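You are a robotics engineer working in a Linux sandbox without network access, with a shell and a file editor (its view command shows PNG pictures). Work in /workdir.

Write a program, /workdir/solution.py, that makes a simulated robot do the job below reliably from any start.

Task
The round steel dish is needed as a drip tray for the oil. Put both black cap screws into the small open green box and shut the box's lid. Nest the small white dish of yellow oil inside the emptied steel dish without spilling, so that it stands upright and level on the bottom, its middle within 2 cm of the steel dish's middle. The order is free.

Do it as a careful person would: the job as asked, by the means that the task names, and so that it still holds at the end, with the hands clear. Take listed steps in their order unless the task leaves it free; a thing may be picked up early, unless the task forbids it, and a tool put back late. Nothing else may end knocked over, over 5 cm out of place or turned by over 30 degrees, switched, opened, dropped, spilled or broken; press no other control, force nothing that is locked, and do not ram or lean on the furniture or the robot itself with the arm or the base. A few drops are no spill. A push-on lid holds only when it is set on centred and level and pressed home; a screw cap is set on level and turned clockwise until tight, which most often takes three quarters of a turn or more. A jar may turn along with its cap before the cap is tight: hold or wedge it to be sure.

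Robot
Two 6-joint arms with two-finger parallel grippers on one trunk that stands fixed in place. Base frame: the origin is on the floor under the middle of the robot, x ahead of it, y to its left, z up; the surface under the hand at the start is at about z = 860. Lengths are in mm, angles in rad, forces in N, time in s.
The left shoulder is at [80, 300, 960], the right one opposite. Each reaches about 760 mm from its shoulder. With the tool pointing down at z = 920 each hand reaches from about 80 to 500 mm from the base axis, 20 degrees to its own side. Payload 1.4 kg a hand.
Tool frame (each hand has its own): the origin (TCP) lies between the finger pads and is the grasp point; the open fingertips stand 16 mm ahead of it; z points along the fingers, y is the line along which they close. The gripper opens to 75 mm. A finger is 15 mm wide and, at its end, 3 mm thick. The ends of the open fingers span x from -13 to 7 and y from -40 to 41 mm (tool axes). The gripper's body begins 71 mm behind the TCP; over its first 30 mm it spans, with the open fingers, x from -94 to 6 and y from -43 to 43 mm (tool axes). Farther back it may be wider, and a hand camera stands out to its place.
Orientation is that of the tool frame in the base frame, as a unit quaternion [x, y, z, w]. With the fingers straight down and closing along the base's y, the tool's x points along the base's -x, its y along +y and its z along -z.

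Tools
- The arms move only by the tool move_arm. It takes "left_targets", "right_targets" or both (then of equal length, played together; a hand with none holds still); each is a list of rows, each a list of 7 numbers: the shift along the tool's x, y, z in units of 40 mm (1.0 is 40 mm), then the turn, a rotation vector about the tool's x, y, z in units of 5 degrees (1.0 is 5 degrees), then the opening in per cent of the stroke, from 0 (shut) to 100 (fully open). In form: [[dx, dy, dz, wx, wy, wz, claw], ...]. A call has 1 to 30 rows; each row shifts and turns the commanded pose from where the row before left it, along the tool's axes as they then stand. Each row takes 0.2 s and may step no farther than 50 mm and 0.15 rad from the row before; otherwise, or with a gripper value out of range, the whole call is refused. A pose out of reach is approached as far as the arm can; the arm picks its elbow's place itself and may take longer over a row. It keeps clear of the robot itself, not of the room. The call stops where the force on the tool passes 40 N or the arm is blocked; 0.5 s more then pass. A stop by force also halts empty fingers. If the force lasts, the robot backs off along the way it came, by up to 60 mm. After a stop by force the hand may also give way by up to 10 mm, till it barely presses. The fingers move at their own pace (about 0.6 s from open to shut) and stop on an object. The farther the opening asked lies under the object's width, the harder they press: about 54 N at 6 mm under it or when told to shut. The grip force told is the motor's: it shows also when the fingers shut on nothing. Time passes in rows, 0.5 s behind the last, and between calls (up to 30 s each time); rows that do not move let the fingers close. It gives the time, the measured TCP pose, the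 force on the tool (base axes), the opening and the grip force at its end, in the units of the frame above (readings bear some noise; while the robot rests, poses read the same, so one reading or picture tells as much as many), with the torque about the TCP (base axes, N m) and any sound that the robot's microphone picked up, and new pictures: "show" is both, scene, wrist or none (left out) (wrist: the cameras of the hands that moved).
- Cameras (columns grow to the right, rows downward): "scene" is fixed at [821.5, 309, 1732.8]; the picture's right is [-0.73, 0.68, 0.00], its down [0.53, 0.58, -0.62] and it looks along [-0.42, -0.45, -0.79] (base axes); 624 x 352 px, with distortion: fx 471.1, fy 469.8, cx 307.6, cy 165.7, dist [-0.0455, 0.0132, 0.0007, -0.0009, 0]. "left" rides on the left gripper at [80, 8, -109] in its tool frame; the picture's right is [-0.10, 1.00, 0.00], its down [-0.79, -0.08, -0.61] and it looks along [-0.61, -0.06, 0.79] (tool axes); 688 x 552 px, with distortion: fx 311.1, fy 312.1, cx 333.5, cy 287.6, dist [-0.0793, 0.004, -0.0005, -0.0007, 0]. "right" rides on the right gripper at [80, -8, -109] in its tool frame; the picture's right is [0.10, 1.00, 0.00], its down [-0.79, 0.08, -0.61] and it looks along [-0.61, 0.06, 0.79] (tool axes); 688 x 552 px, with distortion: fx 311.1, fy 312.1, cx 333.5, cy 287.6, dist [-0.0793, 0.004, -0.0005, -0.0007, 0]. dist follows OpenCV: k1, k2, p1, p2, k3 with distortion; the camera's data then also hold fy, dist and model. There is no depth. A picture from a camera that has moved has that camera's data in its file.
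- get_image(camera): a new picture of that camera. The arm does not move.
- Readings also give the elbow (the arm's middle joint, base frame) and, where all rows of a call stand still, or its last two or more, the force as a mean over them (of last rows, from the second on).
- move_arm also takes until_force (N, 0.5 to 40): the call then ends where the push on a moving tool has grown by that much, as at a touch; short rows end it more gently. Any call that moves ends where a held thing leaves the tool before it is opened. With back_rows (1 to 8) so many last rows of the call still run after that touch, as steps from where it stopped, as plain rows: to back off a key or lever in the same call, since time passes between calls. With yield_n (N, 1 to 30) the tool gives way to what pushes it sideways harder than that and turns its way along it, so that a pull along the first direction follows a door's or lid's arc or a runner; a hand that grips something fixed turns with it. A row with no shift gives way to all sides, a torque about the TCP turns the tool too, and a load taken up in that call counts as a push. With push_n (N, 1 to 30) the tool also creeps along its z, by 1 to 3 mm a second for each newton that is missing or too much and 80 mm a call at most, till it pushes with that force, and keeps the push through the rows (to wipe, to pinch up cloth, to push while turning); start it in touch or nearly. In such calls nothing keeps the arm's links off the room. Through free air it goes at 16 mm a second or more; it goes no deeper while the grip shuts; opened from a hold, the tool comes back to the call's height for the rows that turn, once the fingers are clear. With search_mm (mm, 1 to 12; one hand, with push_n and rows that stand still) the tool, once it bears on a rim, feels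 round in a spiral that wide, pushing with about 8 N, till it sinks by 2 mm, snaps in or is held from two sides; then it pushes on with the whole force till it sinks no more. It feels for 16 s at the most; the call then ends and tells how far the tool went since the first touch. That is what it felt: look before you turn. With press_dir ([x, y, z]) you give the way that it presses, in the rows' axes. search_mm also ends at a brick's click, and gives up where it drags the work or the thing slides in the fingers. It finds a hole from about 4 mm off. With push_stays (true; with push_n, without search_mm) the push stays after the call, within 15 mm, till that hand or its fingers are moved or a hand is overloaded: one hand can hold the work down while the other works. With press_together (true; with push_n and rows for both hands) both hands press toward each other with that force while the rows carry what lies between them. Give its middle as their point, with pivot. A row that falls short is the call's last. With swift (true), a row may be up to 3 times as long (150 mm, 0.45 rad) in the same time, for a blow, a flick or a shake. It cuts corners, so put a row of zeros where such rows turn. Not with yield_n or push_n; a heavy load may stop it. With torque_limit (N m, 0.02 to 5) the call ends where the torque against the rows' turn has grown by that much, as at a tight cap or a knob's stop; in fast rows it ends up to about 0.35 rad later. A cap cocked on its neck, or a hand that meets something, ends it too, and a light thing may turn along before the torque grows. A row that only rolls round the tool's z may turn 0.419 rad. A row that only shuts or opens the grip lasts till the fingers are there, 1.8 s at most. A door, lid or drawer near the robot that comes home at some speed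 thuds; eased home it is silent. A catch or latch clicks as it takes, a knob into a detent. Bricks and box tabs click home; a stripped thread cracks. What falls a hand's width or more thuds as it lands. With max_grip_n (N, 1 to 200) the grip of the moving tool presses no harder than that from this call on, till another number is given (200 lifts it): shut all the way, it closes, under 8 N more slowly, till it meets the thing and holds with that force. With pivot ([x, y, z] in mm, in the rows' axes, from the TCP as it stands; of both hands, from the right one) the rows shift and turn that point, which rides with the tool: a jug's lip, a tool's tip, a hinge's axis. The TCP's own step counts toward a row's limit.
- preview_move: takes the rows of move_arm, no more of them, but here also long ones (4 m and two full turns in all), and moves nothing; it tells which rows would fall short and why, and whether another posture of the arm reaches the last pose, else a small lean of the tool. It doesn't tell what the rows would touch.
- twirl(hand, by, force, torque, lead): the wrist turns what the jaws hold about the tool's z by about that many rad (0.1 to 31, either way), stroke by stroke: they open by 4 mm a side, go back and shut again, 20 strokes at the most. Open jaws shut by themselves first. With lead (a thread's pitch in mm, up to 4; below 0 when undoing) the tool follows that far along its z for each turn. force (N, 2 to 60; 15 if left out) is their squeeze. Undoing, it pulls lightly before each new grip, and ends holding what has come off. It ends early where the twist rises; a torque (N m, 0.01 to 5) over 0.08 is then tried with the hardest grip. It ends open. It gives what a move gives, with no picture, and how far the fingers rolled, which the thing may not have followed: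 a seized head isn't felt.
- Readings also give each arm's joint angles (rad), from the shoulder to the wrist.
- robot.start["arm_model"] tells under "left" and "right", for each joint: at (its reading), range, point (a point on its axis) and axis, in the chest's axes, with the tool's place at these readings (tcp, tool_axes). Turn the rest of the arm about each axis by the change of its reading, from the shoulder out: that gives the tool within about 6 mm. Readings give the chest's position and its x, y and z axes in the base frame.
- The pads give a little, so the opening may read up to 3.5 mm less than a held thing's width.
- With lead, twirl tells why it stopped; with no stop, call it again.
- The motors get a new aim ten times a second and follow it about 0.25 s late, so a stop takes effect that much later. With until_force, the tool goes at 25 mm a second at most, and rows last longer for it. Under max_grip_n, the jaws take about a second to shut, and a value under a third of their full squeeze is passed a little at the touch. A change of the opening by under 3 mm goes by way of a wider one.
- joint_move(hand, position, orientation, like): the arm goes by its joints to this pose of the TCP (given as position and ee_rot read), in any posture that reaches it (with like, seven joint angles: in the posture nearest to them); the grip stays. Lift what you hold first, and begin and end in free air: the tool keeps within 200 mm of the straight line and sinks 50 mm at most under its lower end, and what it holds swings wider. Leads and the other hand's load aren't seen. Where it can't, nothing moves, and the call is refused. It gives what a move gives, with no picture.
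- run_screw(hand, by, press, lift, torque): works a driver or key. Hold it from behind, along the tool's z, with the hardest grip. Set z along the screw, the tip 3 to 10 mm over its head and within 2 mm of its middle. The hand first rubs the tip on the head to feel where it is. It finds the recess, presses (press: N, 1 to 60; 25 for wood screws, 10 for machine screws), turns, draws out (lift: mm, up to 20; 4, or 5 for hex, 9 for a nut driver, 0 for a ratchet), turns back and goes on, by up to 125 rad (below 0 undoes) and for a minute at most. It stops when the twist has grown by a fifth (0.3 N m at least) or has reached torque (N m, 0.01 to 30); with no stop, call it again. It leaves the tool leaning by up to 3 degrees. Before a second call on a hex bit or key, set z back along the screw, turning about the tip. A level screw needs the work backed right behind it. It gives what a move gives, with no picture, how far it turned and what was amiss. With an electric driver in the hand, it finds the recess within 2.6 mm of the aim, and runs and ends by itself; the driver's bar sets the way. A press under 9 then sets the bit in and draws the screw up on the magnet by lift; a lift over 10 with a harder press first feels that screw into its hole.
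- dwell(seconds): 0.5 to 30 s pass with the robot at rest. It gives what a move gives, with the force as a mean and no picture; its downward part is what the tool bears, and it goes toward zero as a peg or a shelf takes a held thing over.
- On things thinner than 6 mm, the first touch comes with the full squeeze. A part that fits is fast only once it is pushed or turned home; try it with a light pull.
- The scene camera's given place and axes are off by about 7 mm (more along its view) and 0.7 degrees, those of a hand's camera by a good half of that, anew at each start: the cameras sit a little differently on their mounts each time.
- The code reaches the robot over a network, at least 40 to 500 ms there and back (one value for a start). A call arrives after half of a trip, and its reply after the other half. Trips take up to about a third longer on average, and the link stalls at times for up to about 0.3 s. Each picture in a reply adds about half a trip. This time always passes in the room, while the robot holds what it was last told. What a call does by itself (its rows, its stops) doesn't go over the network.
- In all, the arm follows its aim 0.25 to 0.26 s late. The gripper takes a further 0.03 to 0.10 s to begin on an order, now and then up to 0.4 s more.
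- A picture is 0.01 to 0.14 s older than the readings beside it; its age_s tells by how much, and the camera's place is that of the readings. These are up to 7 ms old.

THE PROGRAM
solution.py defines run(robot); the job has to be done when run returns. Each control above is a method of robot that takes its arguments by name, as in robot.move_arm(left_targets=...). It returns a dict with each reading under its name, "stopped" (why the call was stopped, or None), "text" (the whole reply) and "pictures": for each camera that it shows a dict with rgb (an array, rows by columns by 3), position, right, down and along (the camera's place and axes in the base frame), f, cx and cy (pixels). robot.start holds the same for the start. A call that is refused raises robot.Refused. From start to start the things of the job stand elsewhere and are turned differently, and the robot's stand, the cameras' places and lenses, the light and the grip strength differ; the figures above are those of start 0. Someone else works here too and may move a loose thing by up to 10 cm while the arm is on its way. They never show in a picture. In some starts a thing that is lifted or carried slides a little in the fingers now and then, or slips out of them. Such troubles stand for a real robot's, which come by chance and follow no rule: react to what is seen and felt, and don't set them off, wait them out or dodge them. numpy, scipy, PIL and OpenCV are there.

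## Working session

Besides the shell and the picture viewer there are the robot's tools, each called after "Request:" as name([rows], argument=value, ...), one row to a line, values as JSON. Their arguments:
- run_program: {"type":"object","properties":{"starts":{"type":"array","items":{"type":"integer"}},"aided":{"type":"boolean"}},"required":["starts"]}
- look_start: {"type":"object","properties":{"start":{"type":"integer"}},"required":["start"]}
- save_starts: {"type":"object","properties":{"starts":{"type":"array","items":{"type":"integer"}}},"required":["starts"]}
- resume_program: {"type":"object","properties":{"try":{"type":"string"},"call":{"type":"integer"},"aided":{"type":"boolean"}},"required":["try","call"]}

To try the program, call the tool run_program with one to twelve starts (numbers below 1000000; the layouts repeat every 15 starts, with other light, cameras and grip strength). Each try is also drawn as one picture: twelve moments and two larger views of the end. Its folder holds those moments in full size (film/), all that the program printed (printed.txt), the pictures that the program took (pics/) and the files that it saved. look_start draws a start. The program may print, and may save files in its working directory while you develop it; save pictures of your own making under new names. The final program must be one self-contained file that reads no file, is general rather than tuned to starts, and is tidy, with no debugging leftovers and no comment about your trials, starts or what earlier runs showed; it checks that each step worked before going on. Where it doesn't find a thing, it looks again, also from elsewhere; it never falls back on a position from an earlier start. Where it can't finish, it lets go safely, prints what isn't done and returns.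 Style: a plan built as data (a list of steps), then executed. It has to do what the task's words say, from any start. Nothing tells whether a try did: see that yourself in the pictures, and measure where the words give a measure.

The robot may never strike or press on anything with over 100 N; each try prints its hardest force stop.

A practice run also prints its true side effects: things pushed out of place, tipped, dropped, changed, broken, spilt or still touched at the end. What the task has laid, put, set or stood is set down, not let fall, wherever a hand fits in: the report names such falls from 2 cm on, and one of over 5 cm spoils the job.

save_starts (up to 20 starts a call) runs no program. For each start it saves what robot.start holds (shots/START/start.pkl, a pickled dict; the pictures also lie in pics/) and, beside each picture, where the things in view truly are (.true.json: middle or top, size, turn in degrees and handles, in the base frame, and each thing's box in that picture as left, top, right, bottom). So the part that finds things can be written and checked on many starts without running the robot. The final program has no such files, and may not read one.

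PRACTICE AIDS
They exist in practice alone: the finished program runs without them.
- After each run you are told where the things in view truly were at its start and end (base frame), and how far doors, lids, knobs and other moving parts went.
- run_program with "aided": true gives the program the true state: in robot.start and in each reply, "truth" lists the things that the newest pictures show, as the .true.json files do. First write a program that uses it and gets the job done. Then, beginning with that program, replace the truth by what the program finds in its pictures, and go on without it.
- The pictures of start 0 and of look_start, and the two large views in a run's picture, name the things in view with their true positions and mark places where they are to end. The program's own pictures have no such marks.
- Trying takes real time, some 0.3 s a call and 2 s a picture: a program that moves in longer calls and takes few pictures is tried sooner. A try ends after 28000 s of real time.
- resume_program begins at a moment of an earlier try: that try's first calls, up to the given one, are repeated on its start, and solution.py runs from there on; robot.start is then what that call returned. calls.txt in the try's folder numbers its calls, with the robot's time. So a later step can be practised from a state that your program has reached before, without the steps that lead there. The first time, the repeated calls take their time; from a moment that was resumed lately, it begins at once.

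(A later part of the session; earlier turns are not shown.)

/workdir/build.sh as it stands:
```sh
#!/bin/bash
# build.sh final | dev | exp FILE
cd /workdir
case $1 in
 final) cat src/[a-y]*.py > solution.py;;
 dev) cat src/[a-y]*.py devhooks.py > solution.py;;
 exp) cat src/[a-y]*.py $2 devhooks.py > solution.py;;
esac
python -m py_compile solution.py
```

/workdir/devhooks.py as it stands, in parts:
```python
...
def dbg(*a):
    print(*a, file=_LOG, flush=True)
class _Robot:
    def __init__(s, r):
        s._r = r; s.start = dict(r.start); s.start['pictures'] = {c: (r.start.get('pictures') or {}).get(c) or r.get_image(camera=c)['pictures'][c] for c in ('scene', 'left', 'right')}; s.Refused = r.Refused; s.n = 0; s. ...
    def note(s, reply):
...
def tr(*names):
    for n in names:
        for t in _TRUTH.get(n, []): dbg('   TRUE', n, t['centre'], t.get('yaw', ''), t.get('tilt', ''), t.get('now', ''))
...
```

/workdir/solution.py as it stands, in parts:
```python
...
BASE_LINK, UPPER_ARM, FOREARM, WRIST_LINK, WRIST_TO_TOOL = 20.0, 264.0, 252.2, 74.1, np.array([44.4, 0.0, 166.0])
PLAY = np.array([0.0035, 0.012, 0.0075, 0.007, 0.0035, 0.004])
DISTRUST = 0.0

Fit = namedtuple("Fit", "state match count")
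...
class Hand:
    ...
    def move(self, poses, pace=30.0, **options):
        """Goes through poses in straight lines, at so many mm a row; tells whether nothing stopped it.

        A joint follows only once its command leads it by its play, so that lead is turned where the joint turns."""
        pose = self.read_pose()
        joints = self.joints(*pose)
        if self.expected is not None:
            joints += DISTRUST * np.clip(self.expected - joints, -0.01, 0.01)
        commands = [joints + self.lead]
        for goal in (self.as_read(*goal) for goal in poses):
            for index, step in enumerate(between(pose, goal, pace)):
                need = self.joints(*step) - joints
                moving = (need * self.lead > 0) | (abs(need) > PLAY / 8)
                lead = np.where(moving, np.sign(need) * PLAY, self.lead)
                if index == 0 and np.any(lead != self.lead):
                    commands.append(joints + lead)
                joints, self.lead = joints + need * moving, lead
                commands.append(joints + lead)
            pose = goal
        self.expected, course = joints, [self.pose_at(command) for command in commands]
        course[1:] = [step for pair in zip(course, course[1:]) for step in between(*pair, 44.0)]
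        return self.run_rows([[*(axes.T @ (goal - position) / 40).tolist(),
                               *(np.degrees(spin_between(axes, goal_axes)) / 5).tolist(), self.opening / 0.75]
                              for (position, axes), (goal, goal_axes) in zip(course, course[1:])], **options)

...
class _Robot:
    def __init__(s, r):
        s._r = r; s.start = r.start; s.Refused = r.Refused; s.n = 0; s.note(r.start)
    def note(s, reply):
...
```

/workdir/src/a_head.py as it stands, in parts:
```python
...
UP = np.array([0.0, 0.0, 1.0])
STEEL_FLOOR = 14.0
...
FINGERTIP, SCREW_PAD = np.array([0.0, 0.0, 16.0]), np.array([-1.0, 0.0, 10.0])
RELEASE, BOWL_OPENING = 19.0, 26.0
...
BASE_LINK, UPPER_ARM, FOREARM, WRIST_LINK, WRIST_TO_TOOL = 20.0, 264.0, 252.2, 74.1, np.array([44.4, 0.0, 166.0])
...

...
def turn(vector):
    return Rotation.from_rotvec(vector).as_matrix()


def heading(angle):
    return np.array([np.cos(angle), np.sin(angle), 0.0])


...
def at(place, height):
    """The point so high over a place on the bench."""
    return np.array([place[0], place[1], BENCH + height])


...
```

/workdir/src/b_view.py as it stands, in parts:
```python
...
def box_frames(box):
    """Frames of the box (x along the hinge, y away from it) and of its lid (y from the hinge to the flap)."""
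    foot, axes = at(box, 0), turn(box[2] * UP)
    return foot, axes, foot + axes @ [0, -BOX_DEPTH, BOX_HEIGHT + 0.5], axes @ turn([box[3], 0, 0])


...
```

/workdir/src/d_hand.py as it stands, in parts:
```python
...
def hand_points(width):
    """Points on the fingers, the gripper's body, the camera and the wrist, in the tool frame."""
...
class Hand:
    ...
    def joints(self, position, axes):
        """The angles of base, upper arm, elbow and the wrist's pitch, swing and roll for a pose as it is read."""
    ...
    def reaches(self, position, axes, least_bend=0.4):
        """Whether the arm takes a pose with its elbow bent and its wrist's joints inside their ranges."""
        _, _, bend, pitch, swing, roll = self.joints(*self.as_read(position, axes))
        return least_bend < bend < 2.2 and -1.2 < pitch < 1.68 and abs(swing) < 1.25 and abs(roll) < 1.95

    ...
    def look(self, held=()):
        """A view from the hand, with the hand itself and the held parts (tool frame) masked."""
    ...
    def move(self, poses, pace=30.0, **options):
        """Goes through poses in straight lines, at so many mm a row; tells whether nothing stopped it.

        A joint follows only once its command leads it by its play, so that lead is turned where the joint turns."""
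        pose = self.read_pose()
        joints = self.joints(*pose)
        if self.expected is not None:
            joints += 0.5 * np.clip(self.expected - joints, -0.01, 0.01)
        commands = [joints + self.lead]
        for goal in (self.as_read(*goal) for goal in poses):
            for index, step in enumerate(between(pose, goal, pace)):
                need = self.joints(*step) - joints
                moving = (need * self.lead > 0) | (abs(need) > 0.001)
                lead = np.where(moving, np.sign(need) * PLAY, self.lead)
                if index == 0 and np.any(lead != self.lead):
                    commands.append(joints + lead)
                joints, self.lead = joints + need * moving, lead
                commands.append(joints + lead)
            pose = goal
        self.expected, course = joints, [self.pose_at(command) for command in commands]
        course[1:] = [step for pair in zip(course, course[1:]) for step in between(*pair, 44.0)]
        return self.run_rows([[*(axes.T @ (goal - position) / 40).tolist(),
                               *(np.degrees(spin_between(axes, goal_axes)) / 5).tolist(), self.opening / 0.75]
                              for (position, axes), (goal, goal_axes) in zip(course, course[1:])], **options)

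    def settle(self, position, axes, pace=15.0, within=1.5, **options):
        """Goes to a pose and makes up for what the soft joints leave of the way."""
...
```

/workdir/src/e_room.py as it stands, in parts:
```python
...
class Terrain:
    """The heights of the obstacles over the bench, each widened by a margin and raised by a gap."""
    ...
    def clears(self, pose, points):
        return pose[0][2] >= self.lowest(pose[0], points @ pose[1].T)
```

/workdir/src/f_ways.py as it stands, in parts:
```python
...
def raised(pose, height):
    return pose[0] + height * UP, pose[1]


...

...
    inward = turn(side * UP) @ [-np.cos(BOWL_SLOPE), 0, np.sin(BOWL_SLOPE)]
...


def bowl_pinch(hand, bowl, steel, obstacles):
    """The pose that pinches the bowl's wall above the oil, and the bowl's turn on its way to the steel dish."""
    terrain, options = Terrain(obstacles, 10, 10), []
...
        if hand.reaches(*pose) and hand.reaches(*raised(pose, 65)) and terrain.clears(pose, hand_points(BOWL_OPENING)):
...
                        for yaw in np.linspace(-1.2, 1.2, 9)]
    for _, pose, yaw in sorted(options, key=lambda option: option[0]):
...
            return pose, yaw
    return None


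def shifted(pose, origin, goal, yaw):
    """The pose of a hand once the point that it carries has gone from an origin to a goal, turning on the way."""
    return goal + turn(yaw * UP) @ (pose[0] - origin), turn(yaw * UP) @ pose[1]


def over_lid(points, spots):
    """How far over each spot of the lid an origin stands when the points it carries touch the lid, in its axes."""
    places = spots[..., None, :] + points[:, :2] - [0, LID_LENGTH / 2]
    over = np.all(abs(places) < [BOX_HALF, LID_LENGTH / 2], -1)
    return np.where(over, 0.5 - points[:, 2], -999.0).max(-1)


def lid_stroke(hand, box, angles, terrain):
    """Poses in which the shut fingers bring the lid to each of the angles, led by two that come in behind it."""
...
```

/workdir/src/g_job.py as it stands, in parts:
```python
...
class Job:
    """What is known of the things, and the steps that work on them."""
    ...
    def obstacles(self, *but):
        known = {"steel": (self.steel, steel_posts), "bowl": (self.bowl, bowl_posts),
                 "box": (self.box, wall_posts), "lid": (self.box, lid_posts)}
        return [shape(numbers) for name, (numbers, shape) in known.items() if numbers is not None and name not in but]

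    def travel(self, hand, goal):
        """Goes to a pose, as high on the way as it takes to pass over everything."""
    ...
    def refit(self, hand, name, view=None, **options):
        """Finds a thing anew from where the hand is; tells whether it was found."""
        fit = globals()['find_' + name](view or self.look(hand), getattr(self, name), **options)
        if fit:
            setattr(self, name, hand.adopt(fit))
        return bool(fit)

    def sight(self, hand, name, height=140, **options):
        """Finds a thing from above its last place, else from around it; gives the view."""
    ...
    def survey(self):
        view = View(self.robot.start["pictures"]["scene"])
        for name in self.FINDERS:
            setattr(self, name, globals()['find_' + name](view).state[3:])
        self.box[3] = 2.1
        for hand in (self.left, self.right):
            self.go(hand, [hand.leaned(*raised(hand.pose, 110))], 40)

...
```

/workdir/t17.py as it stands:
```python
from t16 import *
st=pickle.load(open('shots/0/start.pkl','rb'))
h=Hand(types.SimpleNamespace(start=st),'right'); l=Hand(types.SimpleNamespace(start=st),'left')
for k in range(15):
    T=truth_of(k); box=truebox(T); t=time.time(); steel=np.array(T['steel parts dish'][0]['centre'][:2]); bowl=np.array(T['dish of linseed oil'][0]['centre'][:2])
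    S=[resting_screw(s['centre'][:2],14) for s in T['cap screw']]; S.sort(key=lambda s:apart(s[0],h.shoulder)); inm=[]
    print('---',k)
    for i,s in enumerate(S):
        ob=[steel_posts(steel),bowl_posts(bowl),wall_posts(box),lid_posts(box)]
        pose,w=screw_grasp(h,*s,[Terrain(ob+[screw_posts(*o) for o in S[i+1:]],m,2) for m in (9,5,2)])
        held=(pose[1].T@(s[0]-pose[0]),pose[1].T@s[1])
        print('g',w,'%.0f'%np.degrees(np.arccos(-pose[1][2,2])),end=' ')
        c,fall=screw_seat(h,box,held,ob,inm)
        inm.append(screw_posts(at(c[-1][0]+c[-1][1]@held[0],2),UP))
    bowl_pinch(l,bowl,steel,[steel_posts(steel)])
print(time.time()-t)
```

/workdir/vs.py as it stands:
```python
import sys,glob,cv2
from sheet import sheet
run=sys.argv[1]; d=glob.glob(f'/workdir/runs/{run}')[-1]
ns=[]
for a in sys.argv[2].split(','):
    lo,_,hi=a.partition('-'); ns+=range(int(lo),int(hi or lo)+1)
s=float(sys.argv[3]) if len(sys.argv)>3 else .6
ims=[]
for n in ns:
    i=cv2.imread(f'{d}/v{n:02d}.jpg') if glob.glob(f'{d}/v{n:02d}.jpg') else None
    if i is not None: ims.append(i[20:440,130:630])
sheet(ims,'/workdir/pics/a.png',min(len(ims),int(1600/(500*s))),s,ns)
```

```bash
cd /workdir && python - <<'EOF'
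s=open('src/a_head.py').read()
s=s.replace("DISTRUST = 0.0\n","").replace("PLAY = np.array([0.0035, 0.012, 0.0075, 0.007, 0.0035, 0.004])","PLAY = np.array([0.003, 0.0115, 0.004, 0.004, 0.002, 0.002])")
open('src/a_head.py','w').write(s)
s=open('src/d_hand.py').read()
s=s.replace("DISTRUST * np.clip","0.5 * np.clip").replace("(abs(need) > PLAY / 8)","(abs(need) > 0.001)")
open('src/d_hand.py','w').write(s)
s=open('src/f_ways.py').read()
a=s.index("def bowl_pinch"); b=s.index("def shifted")
s=s[:a]+'''def pinch_pose(bowl, side, flip, lean):
    """The fingers lie along the bowl's wall on one of its sides and lean toward their straight edge."""
    inward = turn(side * UP) @ [-np.cos(BOWL_SLOPE), 0, np.sin(BOWL_SLOPE)]
    down = turn(side * UP) @ [-np.sin(BOWL_SLOPE), 0, -np.cos(BOWL_SLOPE)]
    axes = np.c_[np.cross(flip * inward, down), flip * inward, down] @ turn([0, -lean, 0])
    return at(bowl, PINCH[1]) + PINCH[0] * heading(side) - axes @ (FINGERTIP - [0, 0, 3 * lean]), axes


def bowl_pinch(hand, bowl, steel, obstacles):
    """The pose that pinches the bowl's wall above the oil, and the bowl's turn on its way to the steel dish."""
    terrain, options = Terrain(obstacles, 10, 10), []
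    for side, flip, lean in product(np.arange(36) * np.pi / 18, (-1, 1), np.linspace(0.1, 0.9, 9)):
        pose = pinch_pose(bowl, side, flip, lean)
        if hand.reaches(*pose) and hand.reaches(*raised(pose, 65)) and terrain.clears(pose, hand_points(BOWL_OPENING)):
            options += [(abs(lean - 0.2) + 0.15 * abs(yaw) + 0.1 * abs(hand.joints(*pose)[4]), pose, yaw)
                        for yaw in np.linspace(-1.2, 1.2, 9)]
    for _, pose, yaw in sorted(options, key=lambda option: option[0]):
        ends = [shifted(pose, at(bowl, 0), at(steel, height), yaw) for height in (STEEL_FLOOR, 62)]
        if all(hand.reaches(*end, 0.45) for end in ends):
            dbg('pinch', _, 'lean', -np.degrees(np.arcsin(pose[1][2, 0])), 'yaw', np.degrees(yaw), np.degrees(hand.joints(*pose)), np.degrees(hand.joints(*ends[1])))
            return pose, yaw
    return None


'''+s[b:]
open('src/f_ways.py','w').write(s)
s=open('devhooks.py').read()
s=s.replace("s._r = r; s.start = r.start;","s._r = r; s.start = dict(r.start); s.start['pictures'] = {c: (r.start.get('pictures') or {}).get(c) or r.get_image(camera=c)['pictures'][c] for c in ('scene', 'left', 'right')};")
open('devhooks.py','w').write(s)
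EOF
python t17.py | sed -E 's/([0-9]\.[0-9])[0-9]+/\1/g' | grep pinch
cat > e6.py <<'EOF'
def run(robot):
    global BOWL_SLOPE, PINCH
    job = Job(robot); job.survey(); hand = job.left; hand.opening = BOWL_OPENING
    job.sight(hand, 'bowl', 115)
    for BOWL_SLOPE, lean, side, z, g in ((.28, .2, 2.6, 22, 15), (.2, .2, 2.6, 22, 15), (.2, .2, 2.6, 22, 200), (.2, .7, 1.6, 22, 200), (.2, .2, 2.6, 18, 200)):
        PINCH = (39.5 - (22 - z) * .27, z)
        flip = next(f for f in (1, -1) if hand.reaches(*pinch_pose(job.bowl, side, f, lean)))
        job.travel(hand, raised(pinch_pose(job.bowl, side, flip, lean), 30))
        job.refit(hand, 'bowl'); pose = pinch_pose(job.bowl, side, flip, lean)
        hand.settle(*raised(pose, 15), within=2); hand.move([pose], 5); hand.settle(*pose, within=2)
        dbg('>>>', BOWL_SLOPE, lean, z, g, 'err', hand.position - pose[0]); job.refit(hand, 'bowl'); tr('dish of linseed oil')
        hand.grip(0, max_grip_n=g); job.look(hand); tr('dish of linseed oil')
        grip = hand.pose
        hand.move([raised(grip, 20)], 4); robot.dwell(seconds=3); job.refit(hand, 'bowl') if 0 else job.look(hand); tr('dish of linseed oil')
        hand.move([raised(grip, 0)], 4); hand.grip(BOWL_OPENING); hand.move([raised(grip, 30)], 8)
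EOF
./build.sh exp e6.py
```

```text
pinch 0.0 lean 11.0 yaw 0.0 [-11.9  65.8  81.8  54.4  -0.6 -53.6] [-28.4  46.6  37.2  80.4   4.9 -69.2]
pinch 0.4 lean 32.8 yaw 0.0 [-15.3  63.6  84.2  31.9   2.  -29.6] [-32.   37.7  26.3  65.6  12.  -43.1]
pinch 0.4 lean 32.8 yaw 0.0 [-14.9  64.2  85.   31.7   1.8 -29.3] [-32.   37.7  26.3  65.6  12.  -43.1]
pinch 0.2 lean 21.9 yaw 0.0 [  2.2  88.2 111.4  39.1   2.2 -40.6] [-37.6  40.8  27.6  82.6  19.  -77.4]
pinch 0.3 lean 27.4 yaw 0.0 [-11.2  75.8  98.8  34.5   2.4 -34.7] [-27.6  42.2  32.4  69.   11.  -48.7]
pinch 0.4 lean 32.8 yaw 0.0 [-11.3  46.5  56.4  42.5  -0.4 -26.4] [-32.   37.7  26.3  65.6  12.  -43.1]
pinch 0.4 lean 32.8 yaw 0.0 [ -7.5  72.4  96.6  28.3  -2.7 -23.4] [-39.8  41.7  33.3  64.2  16.5 -49.7]
pinch 0.4 lean 32.8 yaw 0.0 [-13.8  60.6  79.6  33.5   1.1 -28.4] [-39.8  41.7  33.3  64.2  16.5 -49.7]
pinch 0.4 lean 32.8 yaw 0.0 [-18.8  80.2 106.7  26.3   4.1 -32.4] [-32.   37.7  26.3  65.6  12.  -43.1]
pinch 0.6 lean 43.5 yaw 0.0 [-18.9  51.3  70.7  22.8   2.9 -24.5] [-36.9  39.7  35.6  48.3  16.1 -36.9]
pinch 0.4 lean 32.8 yaw 0.0 [  4.7  76.2 101.5  28.4 -10.1 -13.6] [-32.   37.7  26.3  65.6  12.  -43.1]
pinch 0.0 lean 11.0 yaw 0.0 [ -3.9  60.8  74.3  56.8   0.1 -55.5] [-38.8  51.5  45.2  80.1  11.1 -88.9]
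pinch 0.4 lean 32.8 yaw 0.0 [  2.1  44.9  53.7  43.8  -2.5 -23.8] [-21.6  39.7  30.   63.8  11.8 -42.8]
pinch 0.4 lean 32.8 yaw 0.0 [  2.7  49.5  61.5  41.4  -8.9 -15.2] [-32.   37.7  26.3  65.6  12.  -43.1]
pinch 0.0 lean 11.0 yaw 0.0 [-10.2  67.9  84.9  53.5  -1.2 -52.1] [-36.9  51.2  44.9  78.2   7.6 -77.3]
```

Request:
run_program(starts=[0], aided=true)

```text
start 0: the program ran to its end; ended at 124 s after 71 calls; force stops 0; side effects: none; picture: runs/014_start0/film.png
truly, at the start (base frame, mm): cap screw middle [530.0, 25.0, 890.0], turned -90.0 degrees; cap screw box top [562.0, -306.0, 862.0], turned -41.0 degrees; cap screw middle [530.0, -25.0, 890.0], turned -90.0 degrees; cap screw box lid middle [534.0, -339.0, 941.0], turned to 120.0 degrees (shut 0.0, open 150.0); dish of linseed oil middle [500.0, 144.0, 875.0], turned -85.0 degrees; parts dish top [530.0, 0.0, 874.0], turned -90.0 degrees; cap screw box middle [562.0, -306.0, 887.0], turned -41.0 degrees; button middle [706.0, -350.0, 884.0], slid to -0.0 (shut 0.0, open 2.0); lock washer box lid middle [703.0, 249.0, 903.0], turned to -0.0 degrees (shut 0.0, open 150.0); lock washer box middle [705.0, 249.0, 881.0], turned -100.0 degrees; wood moisture meter middle [725.0, -350.0, 872.0], turned -90.0 degrees; steel parts dish middle [530.0, 0.0, 881.0], turned -90.0 degrees; taper plug box middle [743.0, 144.0, 887.0], turned -91.0 degrees; taper plug box lid middle [745.0, 144.0, 914.0], turned to -0.0 degrees (shut 0.0, open 150.0); parts scale tare button middle [689.0, -565.0, 879.0], slid to -0.0 (shut 0.0, open 2.0); parts scale middle [775.0, -510.0, 869.0], turned -90.0 degrees
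truly, at the end (base frame, mm): cap screw middle [530.0, 25.0, 890.0], turned -90.0 degrees; cap screw box top [562.0, -306.0, 862.0], turned -41.0 degrees; cap screw middle [530.0, -25.0, 890.0], turned -90.0 degrees; cap screw box lid middle [534.0, -339.0, 941.0], turned to 120.0 degrees (shut 0.0, open 150.0); dish of linseed oil middle [508.0, 138.0, 875.0], turned -96.0 degrees; parts dish top [530.0, 0.0, 874.0], turned -90.0 degrees; steel parts dish middle [530.0, 0.0, 881.0], turned -90.0 degrees; cap screw box middle [562.0, -306.0, 887.0], turned -41.0 degrees; lock washer box lid middle [703.0, 249.0, 903.0], turned to -0.0 degrees (shut 0.0, open 150.0); lock washer box middle [705.0, 249.0, 881.0], turned -100.0 degrees; taper plug box lid middle [745.0, 144.0, 914.0], turned to -0.0 degrees (shut 0.0, open 150.0); taper plug box middle [743.0, 144.0, 887.0], turned -91.0 degrees; button middle [706.0, -350.0, 884.0], slid to -0.0 (shut 0.0, open 2.0); wood moisture meter middle [725.0, -350.0, 872.0], turned -90.0 degrees; rusty cup brush middle [854.0, 248.0, 898.0], turned 160.0 degrees; stripping disc middle [878.0, 177.0, 905.0], turned -91.0 degrees
truly, parts that move: cap screw box lid turns from 0 (shut) to 150 (open) degrees: 120 at the start, 120 to 120 on the way, 120 at the end; button slides from 0 (shut) to 2 (open) mm: -0 at the start, -0 to -0 on the way, -0 at the end; lock washer box lid turns from 0 (shut) to 150 (open) degrees: -0 at the start, -0 to -0 on the way, -0 at the end; taper plug box lid turns from 0 (shut) to 150 (open) degrees: -0 at the start, -0 to -0 on the way, -0 at the end; parts scale tare button slides from 0 (shut) to 2 (open) mm: -0 at the start, -0 to -0 on the way, -0 at the end; clamp lever turns from 0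 (shut) to 40 (open) degrees: -0 at the start, -0 to -0 on the way, -0 at the end
```

```bash
cd /workdir && grep -E ">>>|TRUE|find_bowl| 0.0mm" runs/014*/dbg.txt | cut -c1-120; python vs.py '014*' 3-5,7-9,15-17,19-21 .53
```

```text
  v0 find_bowl lv [-0.  0.] 0.2 n [502.4 133.8] [] m1.00/79
  v1 find_bowl lv [-0.8 -2.8] 5.9 n [503.4 143.9] [] m0.95/218
  v2 find_bowl lv [-0.6 -3.4] 5.7 n [502.1 145. ] [] m0.97/221
>>> 0.28 0.2 22 15 err [-0.5  0.1  0.9]
  v3 find_bowl lv [-0.4 -3.3] 5.5 n [501.4 145.3] [] m0.90/211
   TRUE dish of linseed oil [500.0, 144.0, 875.0] -85.0 0 
#10 t20.7 l 2r 0.0mm -> [466.6 170.  888.6] F [-1.5 -0.1  0.4] w 4.2 
   TRUE dish of linseed oil [499.0, 143.0, 875.0] -88.0 1 
   TRUE dish of linseed oil [493.0, 146.0, 888.0] -87.0 1 
#16 t31.1 l 2r 0.0mm -> [467.2 170.4 888.9] F [-0.4 -0.2  0.4] w 26.2 
  v6 find_bowl lv [-0.4 -3.4] 5.2 n [499.2 143.6] [] m0.95/218
>>> 0.2 0.2 22 15 err [ 1.1 -0.2  0.4]
  v7 find_bowl lv [ 0.  -3.3] 3.7 n [498.9 144.8] [] m0.75/214
   TRUE dish of linseed oil [498.0, 145.0, 875.0] -87.0 0 
#24 t43.2 l 2r 0.0mm -> [467.1 166.5 891.8] F [-1.6  1.4  1.2] w 3.4 
   TRUE dish of linseed oil [499.0, 142.0, 876.0] -91.0 2 
   TRUE dish of linseed oil [493.0, 144.0, 886.0] -91.0 5 
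#30 t53.8 l 2r 0.0mm -> [469.3 165.9 892.5] F [ 0.2 -0.3  1.4] w 26.6 
  v10 find_bowl lv [-0.6 -3.3] 4.9 n [501.4 142.8] [] m0.96/224
>>> 0.2 0.2 22 200 err [ 0.5 -1.2  0.5]
  v11 find_bowl lv [-0.1 -3.2] 3.8 n [500.4 142.3] [] m0.74/213
   TRUE dish of linseed oil [500.0, 142.0, 875.0] -91.0 0 
#37 t63.1 l 2r 0.0mm -> [469.4 165.9 892.8] F [-0.8  0.9  2. ] w 2.7 
   TRUE dish of linseed oil [502.0, 140.0, 875.0] -94.0 1 
   TRUE dish of linseed oil [493.0, 142.0, 884.0] -94.0 5 
#43 t73.4 l 2r 0.0mm -> [471.6 165.3 894.2] F [-1.5  0.1  0.3] w 25.5 
  v14 find_bowl lv [-0.5 -2.6] 8.1 n [506.7 138.4] [] m0.89/210
>>> 0.2 0.7 22 200 err [ 0.3 -0.1  0.9]
  v15 find_bowl NONE
   TRUE dish of linseed oil [502.0, 139.0, 875.0] -94.0 0 
#50 t86.5 l 2r 0.0mm -> [500.9 178.5 887. ] F [-0.2  1.2  2. ] w 3.4 
   TRUE dish of linseed oil [506.0, 138.0, 875.0] -96.0 0 
   TRUE dish of linseed oil [495.0, 142.0, 880.0] -96.0 4 
#56 t96.9 l 2r 0.0mm -> [504.8 177.  891.2] F [-0.8  1.5  1.4] w 26.2 
  v18 find_bowl lv [-0.7 -3.2] 5.1 n [509.2 136.7] [] m0.94/221
>>> 0.2 0.2 18 200 err [-0.2  0.7 -0.7]
  v19 find_bowl lv [-0.2 -3.1] 2.9 n [509.2 139.2] [] m0.74/213
   TRUE dish of linseed oil [508.0, 138.0, 875.0] -96.0 0 
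#64 t111.9 l 2r 0.0mm -> [474.6 161.4 886.7] F [ 2.8 -1.   0.2] w 6.8 
   TRUE dish of linseed oil [508.0, 138.0, 876.0] -96.0 2 
   TRUE dish of linseed oil [503.0, 140.0, 889.0] -96.0 1 
#70 t122.1 l 2r 0.0mm -> [478.5 160.4 887.4] F [0.6 0.  1.7] w 25.8 
```

```bash
cd /workdir && cat > e4.py <<'EOF'
def run(robot):
    job = Job(robot); h = job.right
    job.steel = np.array([583, -51.]); job.box = np.array([613, -271, np.radians(333), 2.1])
    job.sight(h, 'box', 160); box = job.box
    h.opening = 0
    A = np.array([box[3], *np.radians([105, 90, 75, 60, 45, 30, 20, 10, 0])])
    plan = lambda: lid_stroke(h, job.box, A[:5], Terrain(job.obstacles('lid'), 10, 12))
    job.travel(h, plan()[0]); job.refit(h, 'box'); c = plan(); box = job.box
    h.settle(*c[0]); h.move(c[1:2], 12)
    for a, p in zip(A, c[2:]):
        h.move([p], 5); h.look(); dbg('angle', np.degrees(a), h.position - p[0]); tr('cap screw box', 'cap screw box lid')
    h.move([(h.position + 20 * box_frames([*box[:3], A[4]])[3][:, 2], h.axes)], 10)
    robot.dwell(seconds=3); h.look(); tr('cap screw box', 'cap screw box lid')
    if _TRUTH['cap screw box lid'][0]['now'] > 90: return
    R = h.axes; _, _, hinge, _ = box_frames(box); pts = hand_points(0) - FINGERTIP
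    for a in list(A[4:]) + [-.1, -.2]:
        lid = box_frames([*box[:3], a])[3]
        p = hinge + lid @ [0, 42, over_lid(pts @ R.T @ lid, np.array([0, 42.]))] - R @ FINGERTIP
        h.move([(p, R)], 4); h.look(); dbg('angle', np.degrees(a), h.position - p); tr('cap screw box', 'cap screw box lid')
    h.move([(h.position + 40 * UP, R)], 10); robot.dwell(seconds=3); h.look(); tr('cap screw box', 'cap screw box lid')
EOF
./build.sh exp e4.py; sed -n '55,58p' runs/011*/calls.txt
cat > lidlog.sh <<'EOF'
grep -E "angle|TRUE|stroke|heard|ound|lick" runs/$1*/dbg.txt | sed -E 's/   TRUE cap screw box( lid \[[^]]*\])?//; s/([0-9]\.[0-9])[0-9]+/\1/g' | tr '\n' ' ' | sed 's/angle/\nangle/g; s/stroke/\nstroke/g'; echo
EOF
```

```text
55 106.1 s move_arm
56 106.5 s get_image
57 110.4 s move_arm
58 115.0 s move_arm
```

Request:
resume_program(try="011_start8", call=56, aided=true)

```text
start 8: the program ran to its end; ended at 165 s after 41 calls; force stops 0; side effects: none; picture: runs/015_start8/film.png
truly, at the start (base frame, mm): cap screw middle [580.0, -25.0, 890.0], turned -90.0 degrees; cap screw box top [610.0, -268.0, 862.0], turned -27.0 degrees; cap screw middle [580.0, -75.0, 890.0], turned -90.0 degrees; cap screw box lid middle [591.0, -307.0, 941.0], turned to 120.0 degrees (shut 0.0, open 150.0); dish of linseed oil middle [457.0, 117.0, 875.0], turned 173.0 degrees; parts dish top [580.0, -50.0, 874.0], turned -90.0 degrees; cap screw box middle [610.0, -268.0, 887.0], turned -27.0 degrees; steel parts dish middle [580.0, -50.0, 881.0], turned -90.0 degrees; lock washer box lid middle [753.0, 199.0, 903.0], turned to -0.0 degrees (shut 0.0, open 150.0); button middle [756.0, -400.0, 884.0], slid to -0.0 (shut 0.0, open 2.0); lock washer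 box middle [755.0, 199.0, 881.0], turned -100.0 degrees; wood moisture meter middle [775.0, -400.0, 872.0], turned -90.0 degrees; taper plug box middle [793.0, 94.0, 887.0], turned -91.0 degrees; taper plug box lid middle [795.0, 94.0, 914.0], turned to -0.0 degrees (shut 0.0, open 150.0)
truly, at the end (base frame, mm): cap screw box top [610.0, -270.0, 862.0], turned -29.0 degrees; cap screw box lid middle [612.0, -268.0, 915.0], turned to -0.0 degrees (shut 0.0, open 150.0); dish of linseed oil middle [457.0, 117.0, 875.0], turned 173.0 degrees; parts dish top [580.0, -50.0, 874.0], turned -90.0 degrees; cap screw box middle [610.0, -270.0, 887.0], turned -29.0 degrees; button middle [756.0, -400.0, 884.0], slid to -0.0 (shut 0.0, open 2.0); wood moisture meter middle [775.0, -400.0, 872.0], turned -90.0 degrees; steel parts dish middle [580.0, -50.0, 881.0], turned -90.0 degrees; sanding block middle [930.0, -385.0, 875.0], turned -10.0 degrees; parts scale middle [825.0, -560.0, 869.0], turned -90.0 degrees; lock washer box lid middle [753.0, 199.0, 903.0], turned to -0.0 degrees (shut 0.0, open 150.0); parts scale tare button middle [739.0, -615.0, 879.0], slid to -0.0 (shut 0.0, open 2.0); lock washer box middle [755.0, 199.0, 881.0], turned -100.0 degrees; taper plug box lid middle [795.0, 94.0, 914.0], turned to -0.0 degrees (shut 0.0, open 150.0); taper plug box middle [793.0, 94.0, 887.0], turned -91.0 degrees; pellet bag middle [971.0, -108.0, 885.0], turned -90.0 degrees
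truly, parts that move: cap screw box lid turns from 0 (shut) to 150 (open) degrees: 120 at the start, -0 to 125.5 on the way, -0 at the end; lock washer box lid turns from 0 (shut) to 150 (open) degrees: -0 at the start, -0 to -0 on the way, -0 at the end; button slides from 0 (shut) to 2 (open) mm: -0 at the start, -0 to -0 on the way, -0 at the end; taper plug box lid turns from 0 (shut) to 150 (open) degrees: -0 at the start, -0 to -0 on the way, -0 at the end; clamp arm turns from 0 (shut) to 90 (open) degrees: -0 at the start, -0 to -0 on the way, -0 at the end; clamp lever turns from 0 (shut) to 40 (open) degrees: -0 at the start, -0 to -0 on the way, -0 at the end; parts scale tare button slides from 0 (shut) to 2 (open) mm: -0 at the start, -0 to -0 on the way, -0 at the end
```

```bash
cd /workdir && bash lidlog.sh 015
```

```text
stroke 1.0 [ 0. 45.] [7.  4.7 3.5 2.1 1.4] [-17.4  50.   54.3  56.3  48.1  -7.1] 54.4 
stroke 1.0 [ 0. 45.] [6.5 4.  2.9 2.7 2.9] [-14.5  58.8  67.1  43.4  32.7  11.5] 48.7 
angle 124.7 [-0.2  0.5  0.5]  [610.0, -270.0, 887.0] -29.0 0     125.5 
angle 105.0 [ 1.2 -1.4 -0.1]  [610.0, -270.0, 887.0] -29.0 0     110.1 
angle 90.0 [ 1.6 -1.4  0.8]  [610.0, -270.0, 887.0] -29.0 0     95.9 
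angle 75.0 [-0.5 -0.5  1.3]  [610.0, -270.0, 887.0] -29.0 0     83.8 
angle 59.9 [-0.9 -0.1 -2.1]  [610.0, -270.0, 887.0] -29.0 0     67.4  [610.0, -270.0, 887.0] -29.0 0     67.2 
angle 59.9 [-2.7  0.5  1. ]  [610.0, -270.0, 887.0] -29.0 0     67.2 
angle 45.0 [-2.5 -0.2 -2.6]  [610.0, -270.0, 887.0] -29.0 0     52.2 
angle 29.9 [0.1 1.2 1.8]  [610.0, -270.0, 887.0] -29.0 0     39.3 
angle 20.0 [ 1.4 -0.6  2.3]  [610.0, -270.0, 887.0] -29.0 0     31.1 
angle 10.0 [ 0.8 -1.1  0.8]  [610.0, -270.0, 887.0] -29.0 0     19.2 
angle 0.0 [ 0.5 -0.9  1. ]  [610.0, -270.0, 887.0] -29.0 0     8.2 #33 t156.3 r 2r 4.6mm -> [ 606.3 -268.1  930.9] F [ 5.5 -1.3  2. ] w 0.0  heard: click 
angle -5.7 [ 0.5 -0.3  0.2]  [610.0, -270.0, 887.0] -29.0 0     -0.0 
angle -11.4 [1.5 1.2 3.6]  [610.0, -270.0, 887.0] -29.0 0     -0.0  [610.0, -270.0, 887.0] -29.0 0     -0.0 
```

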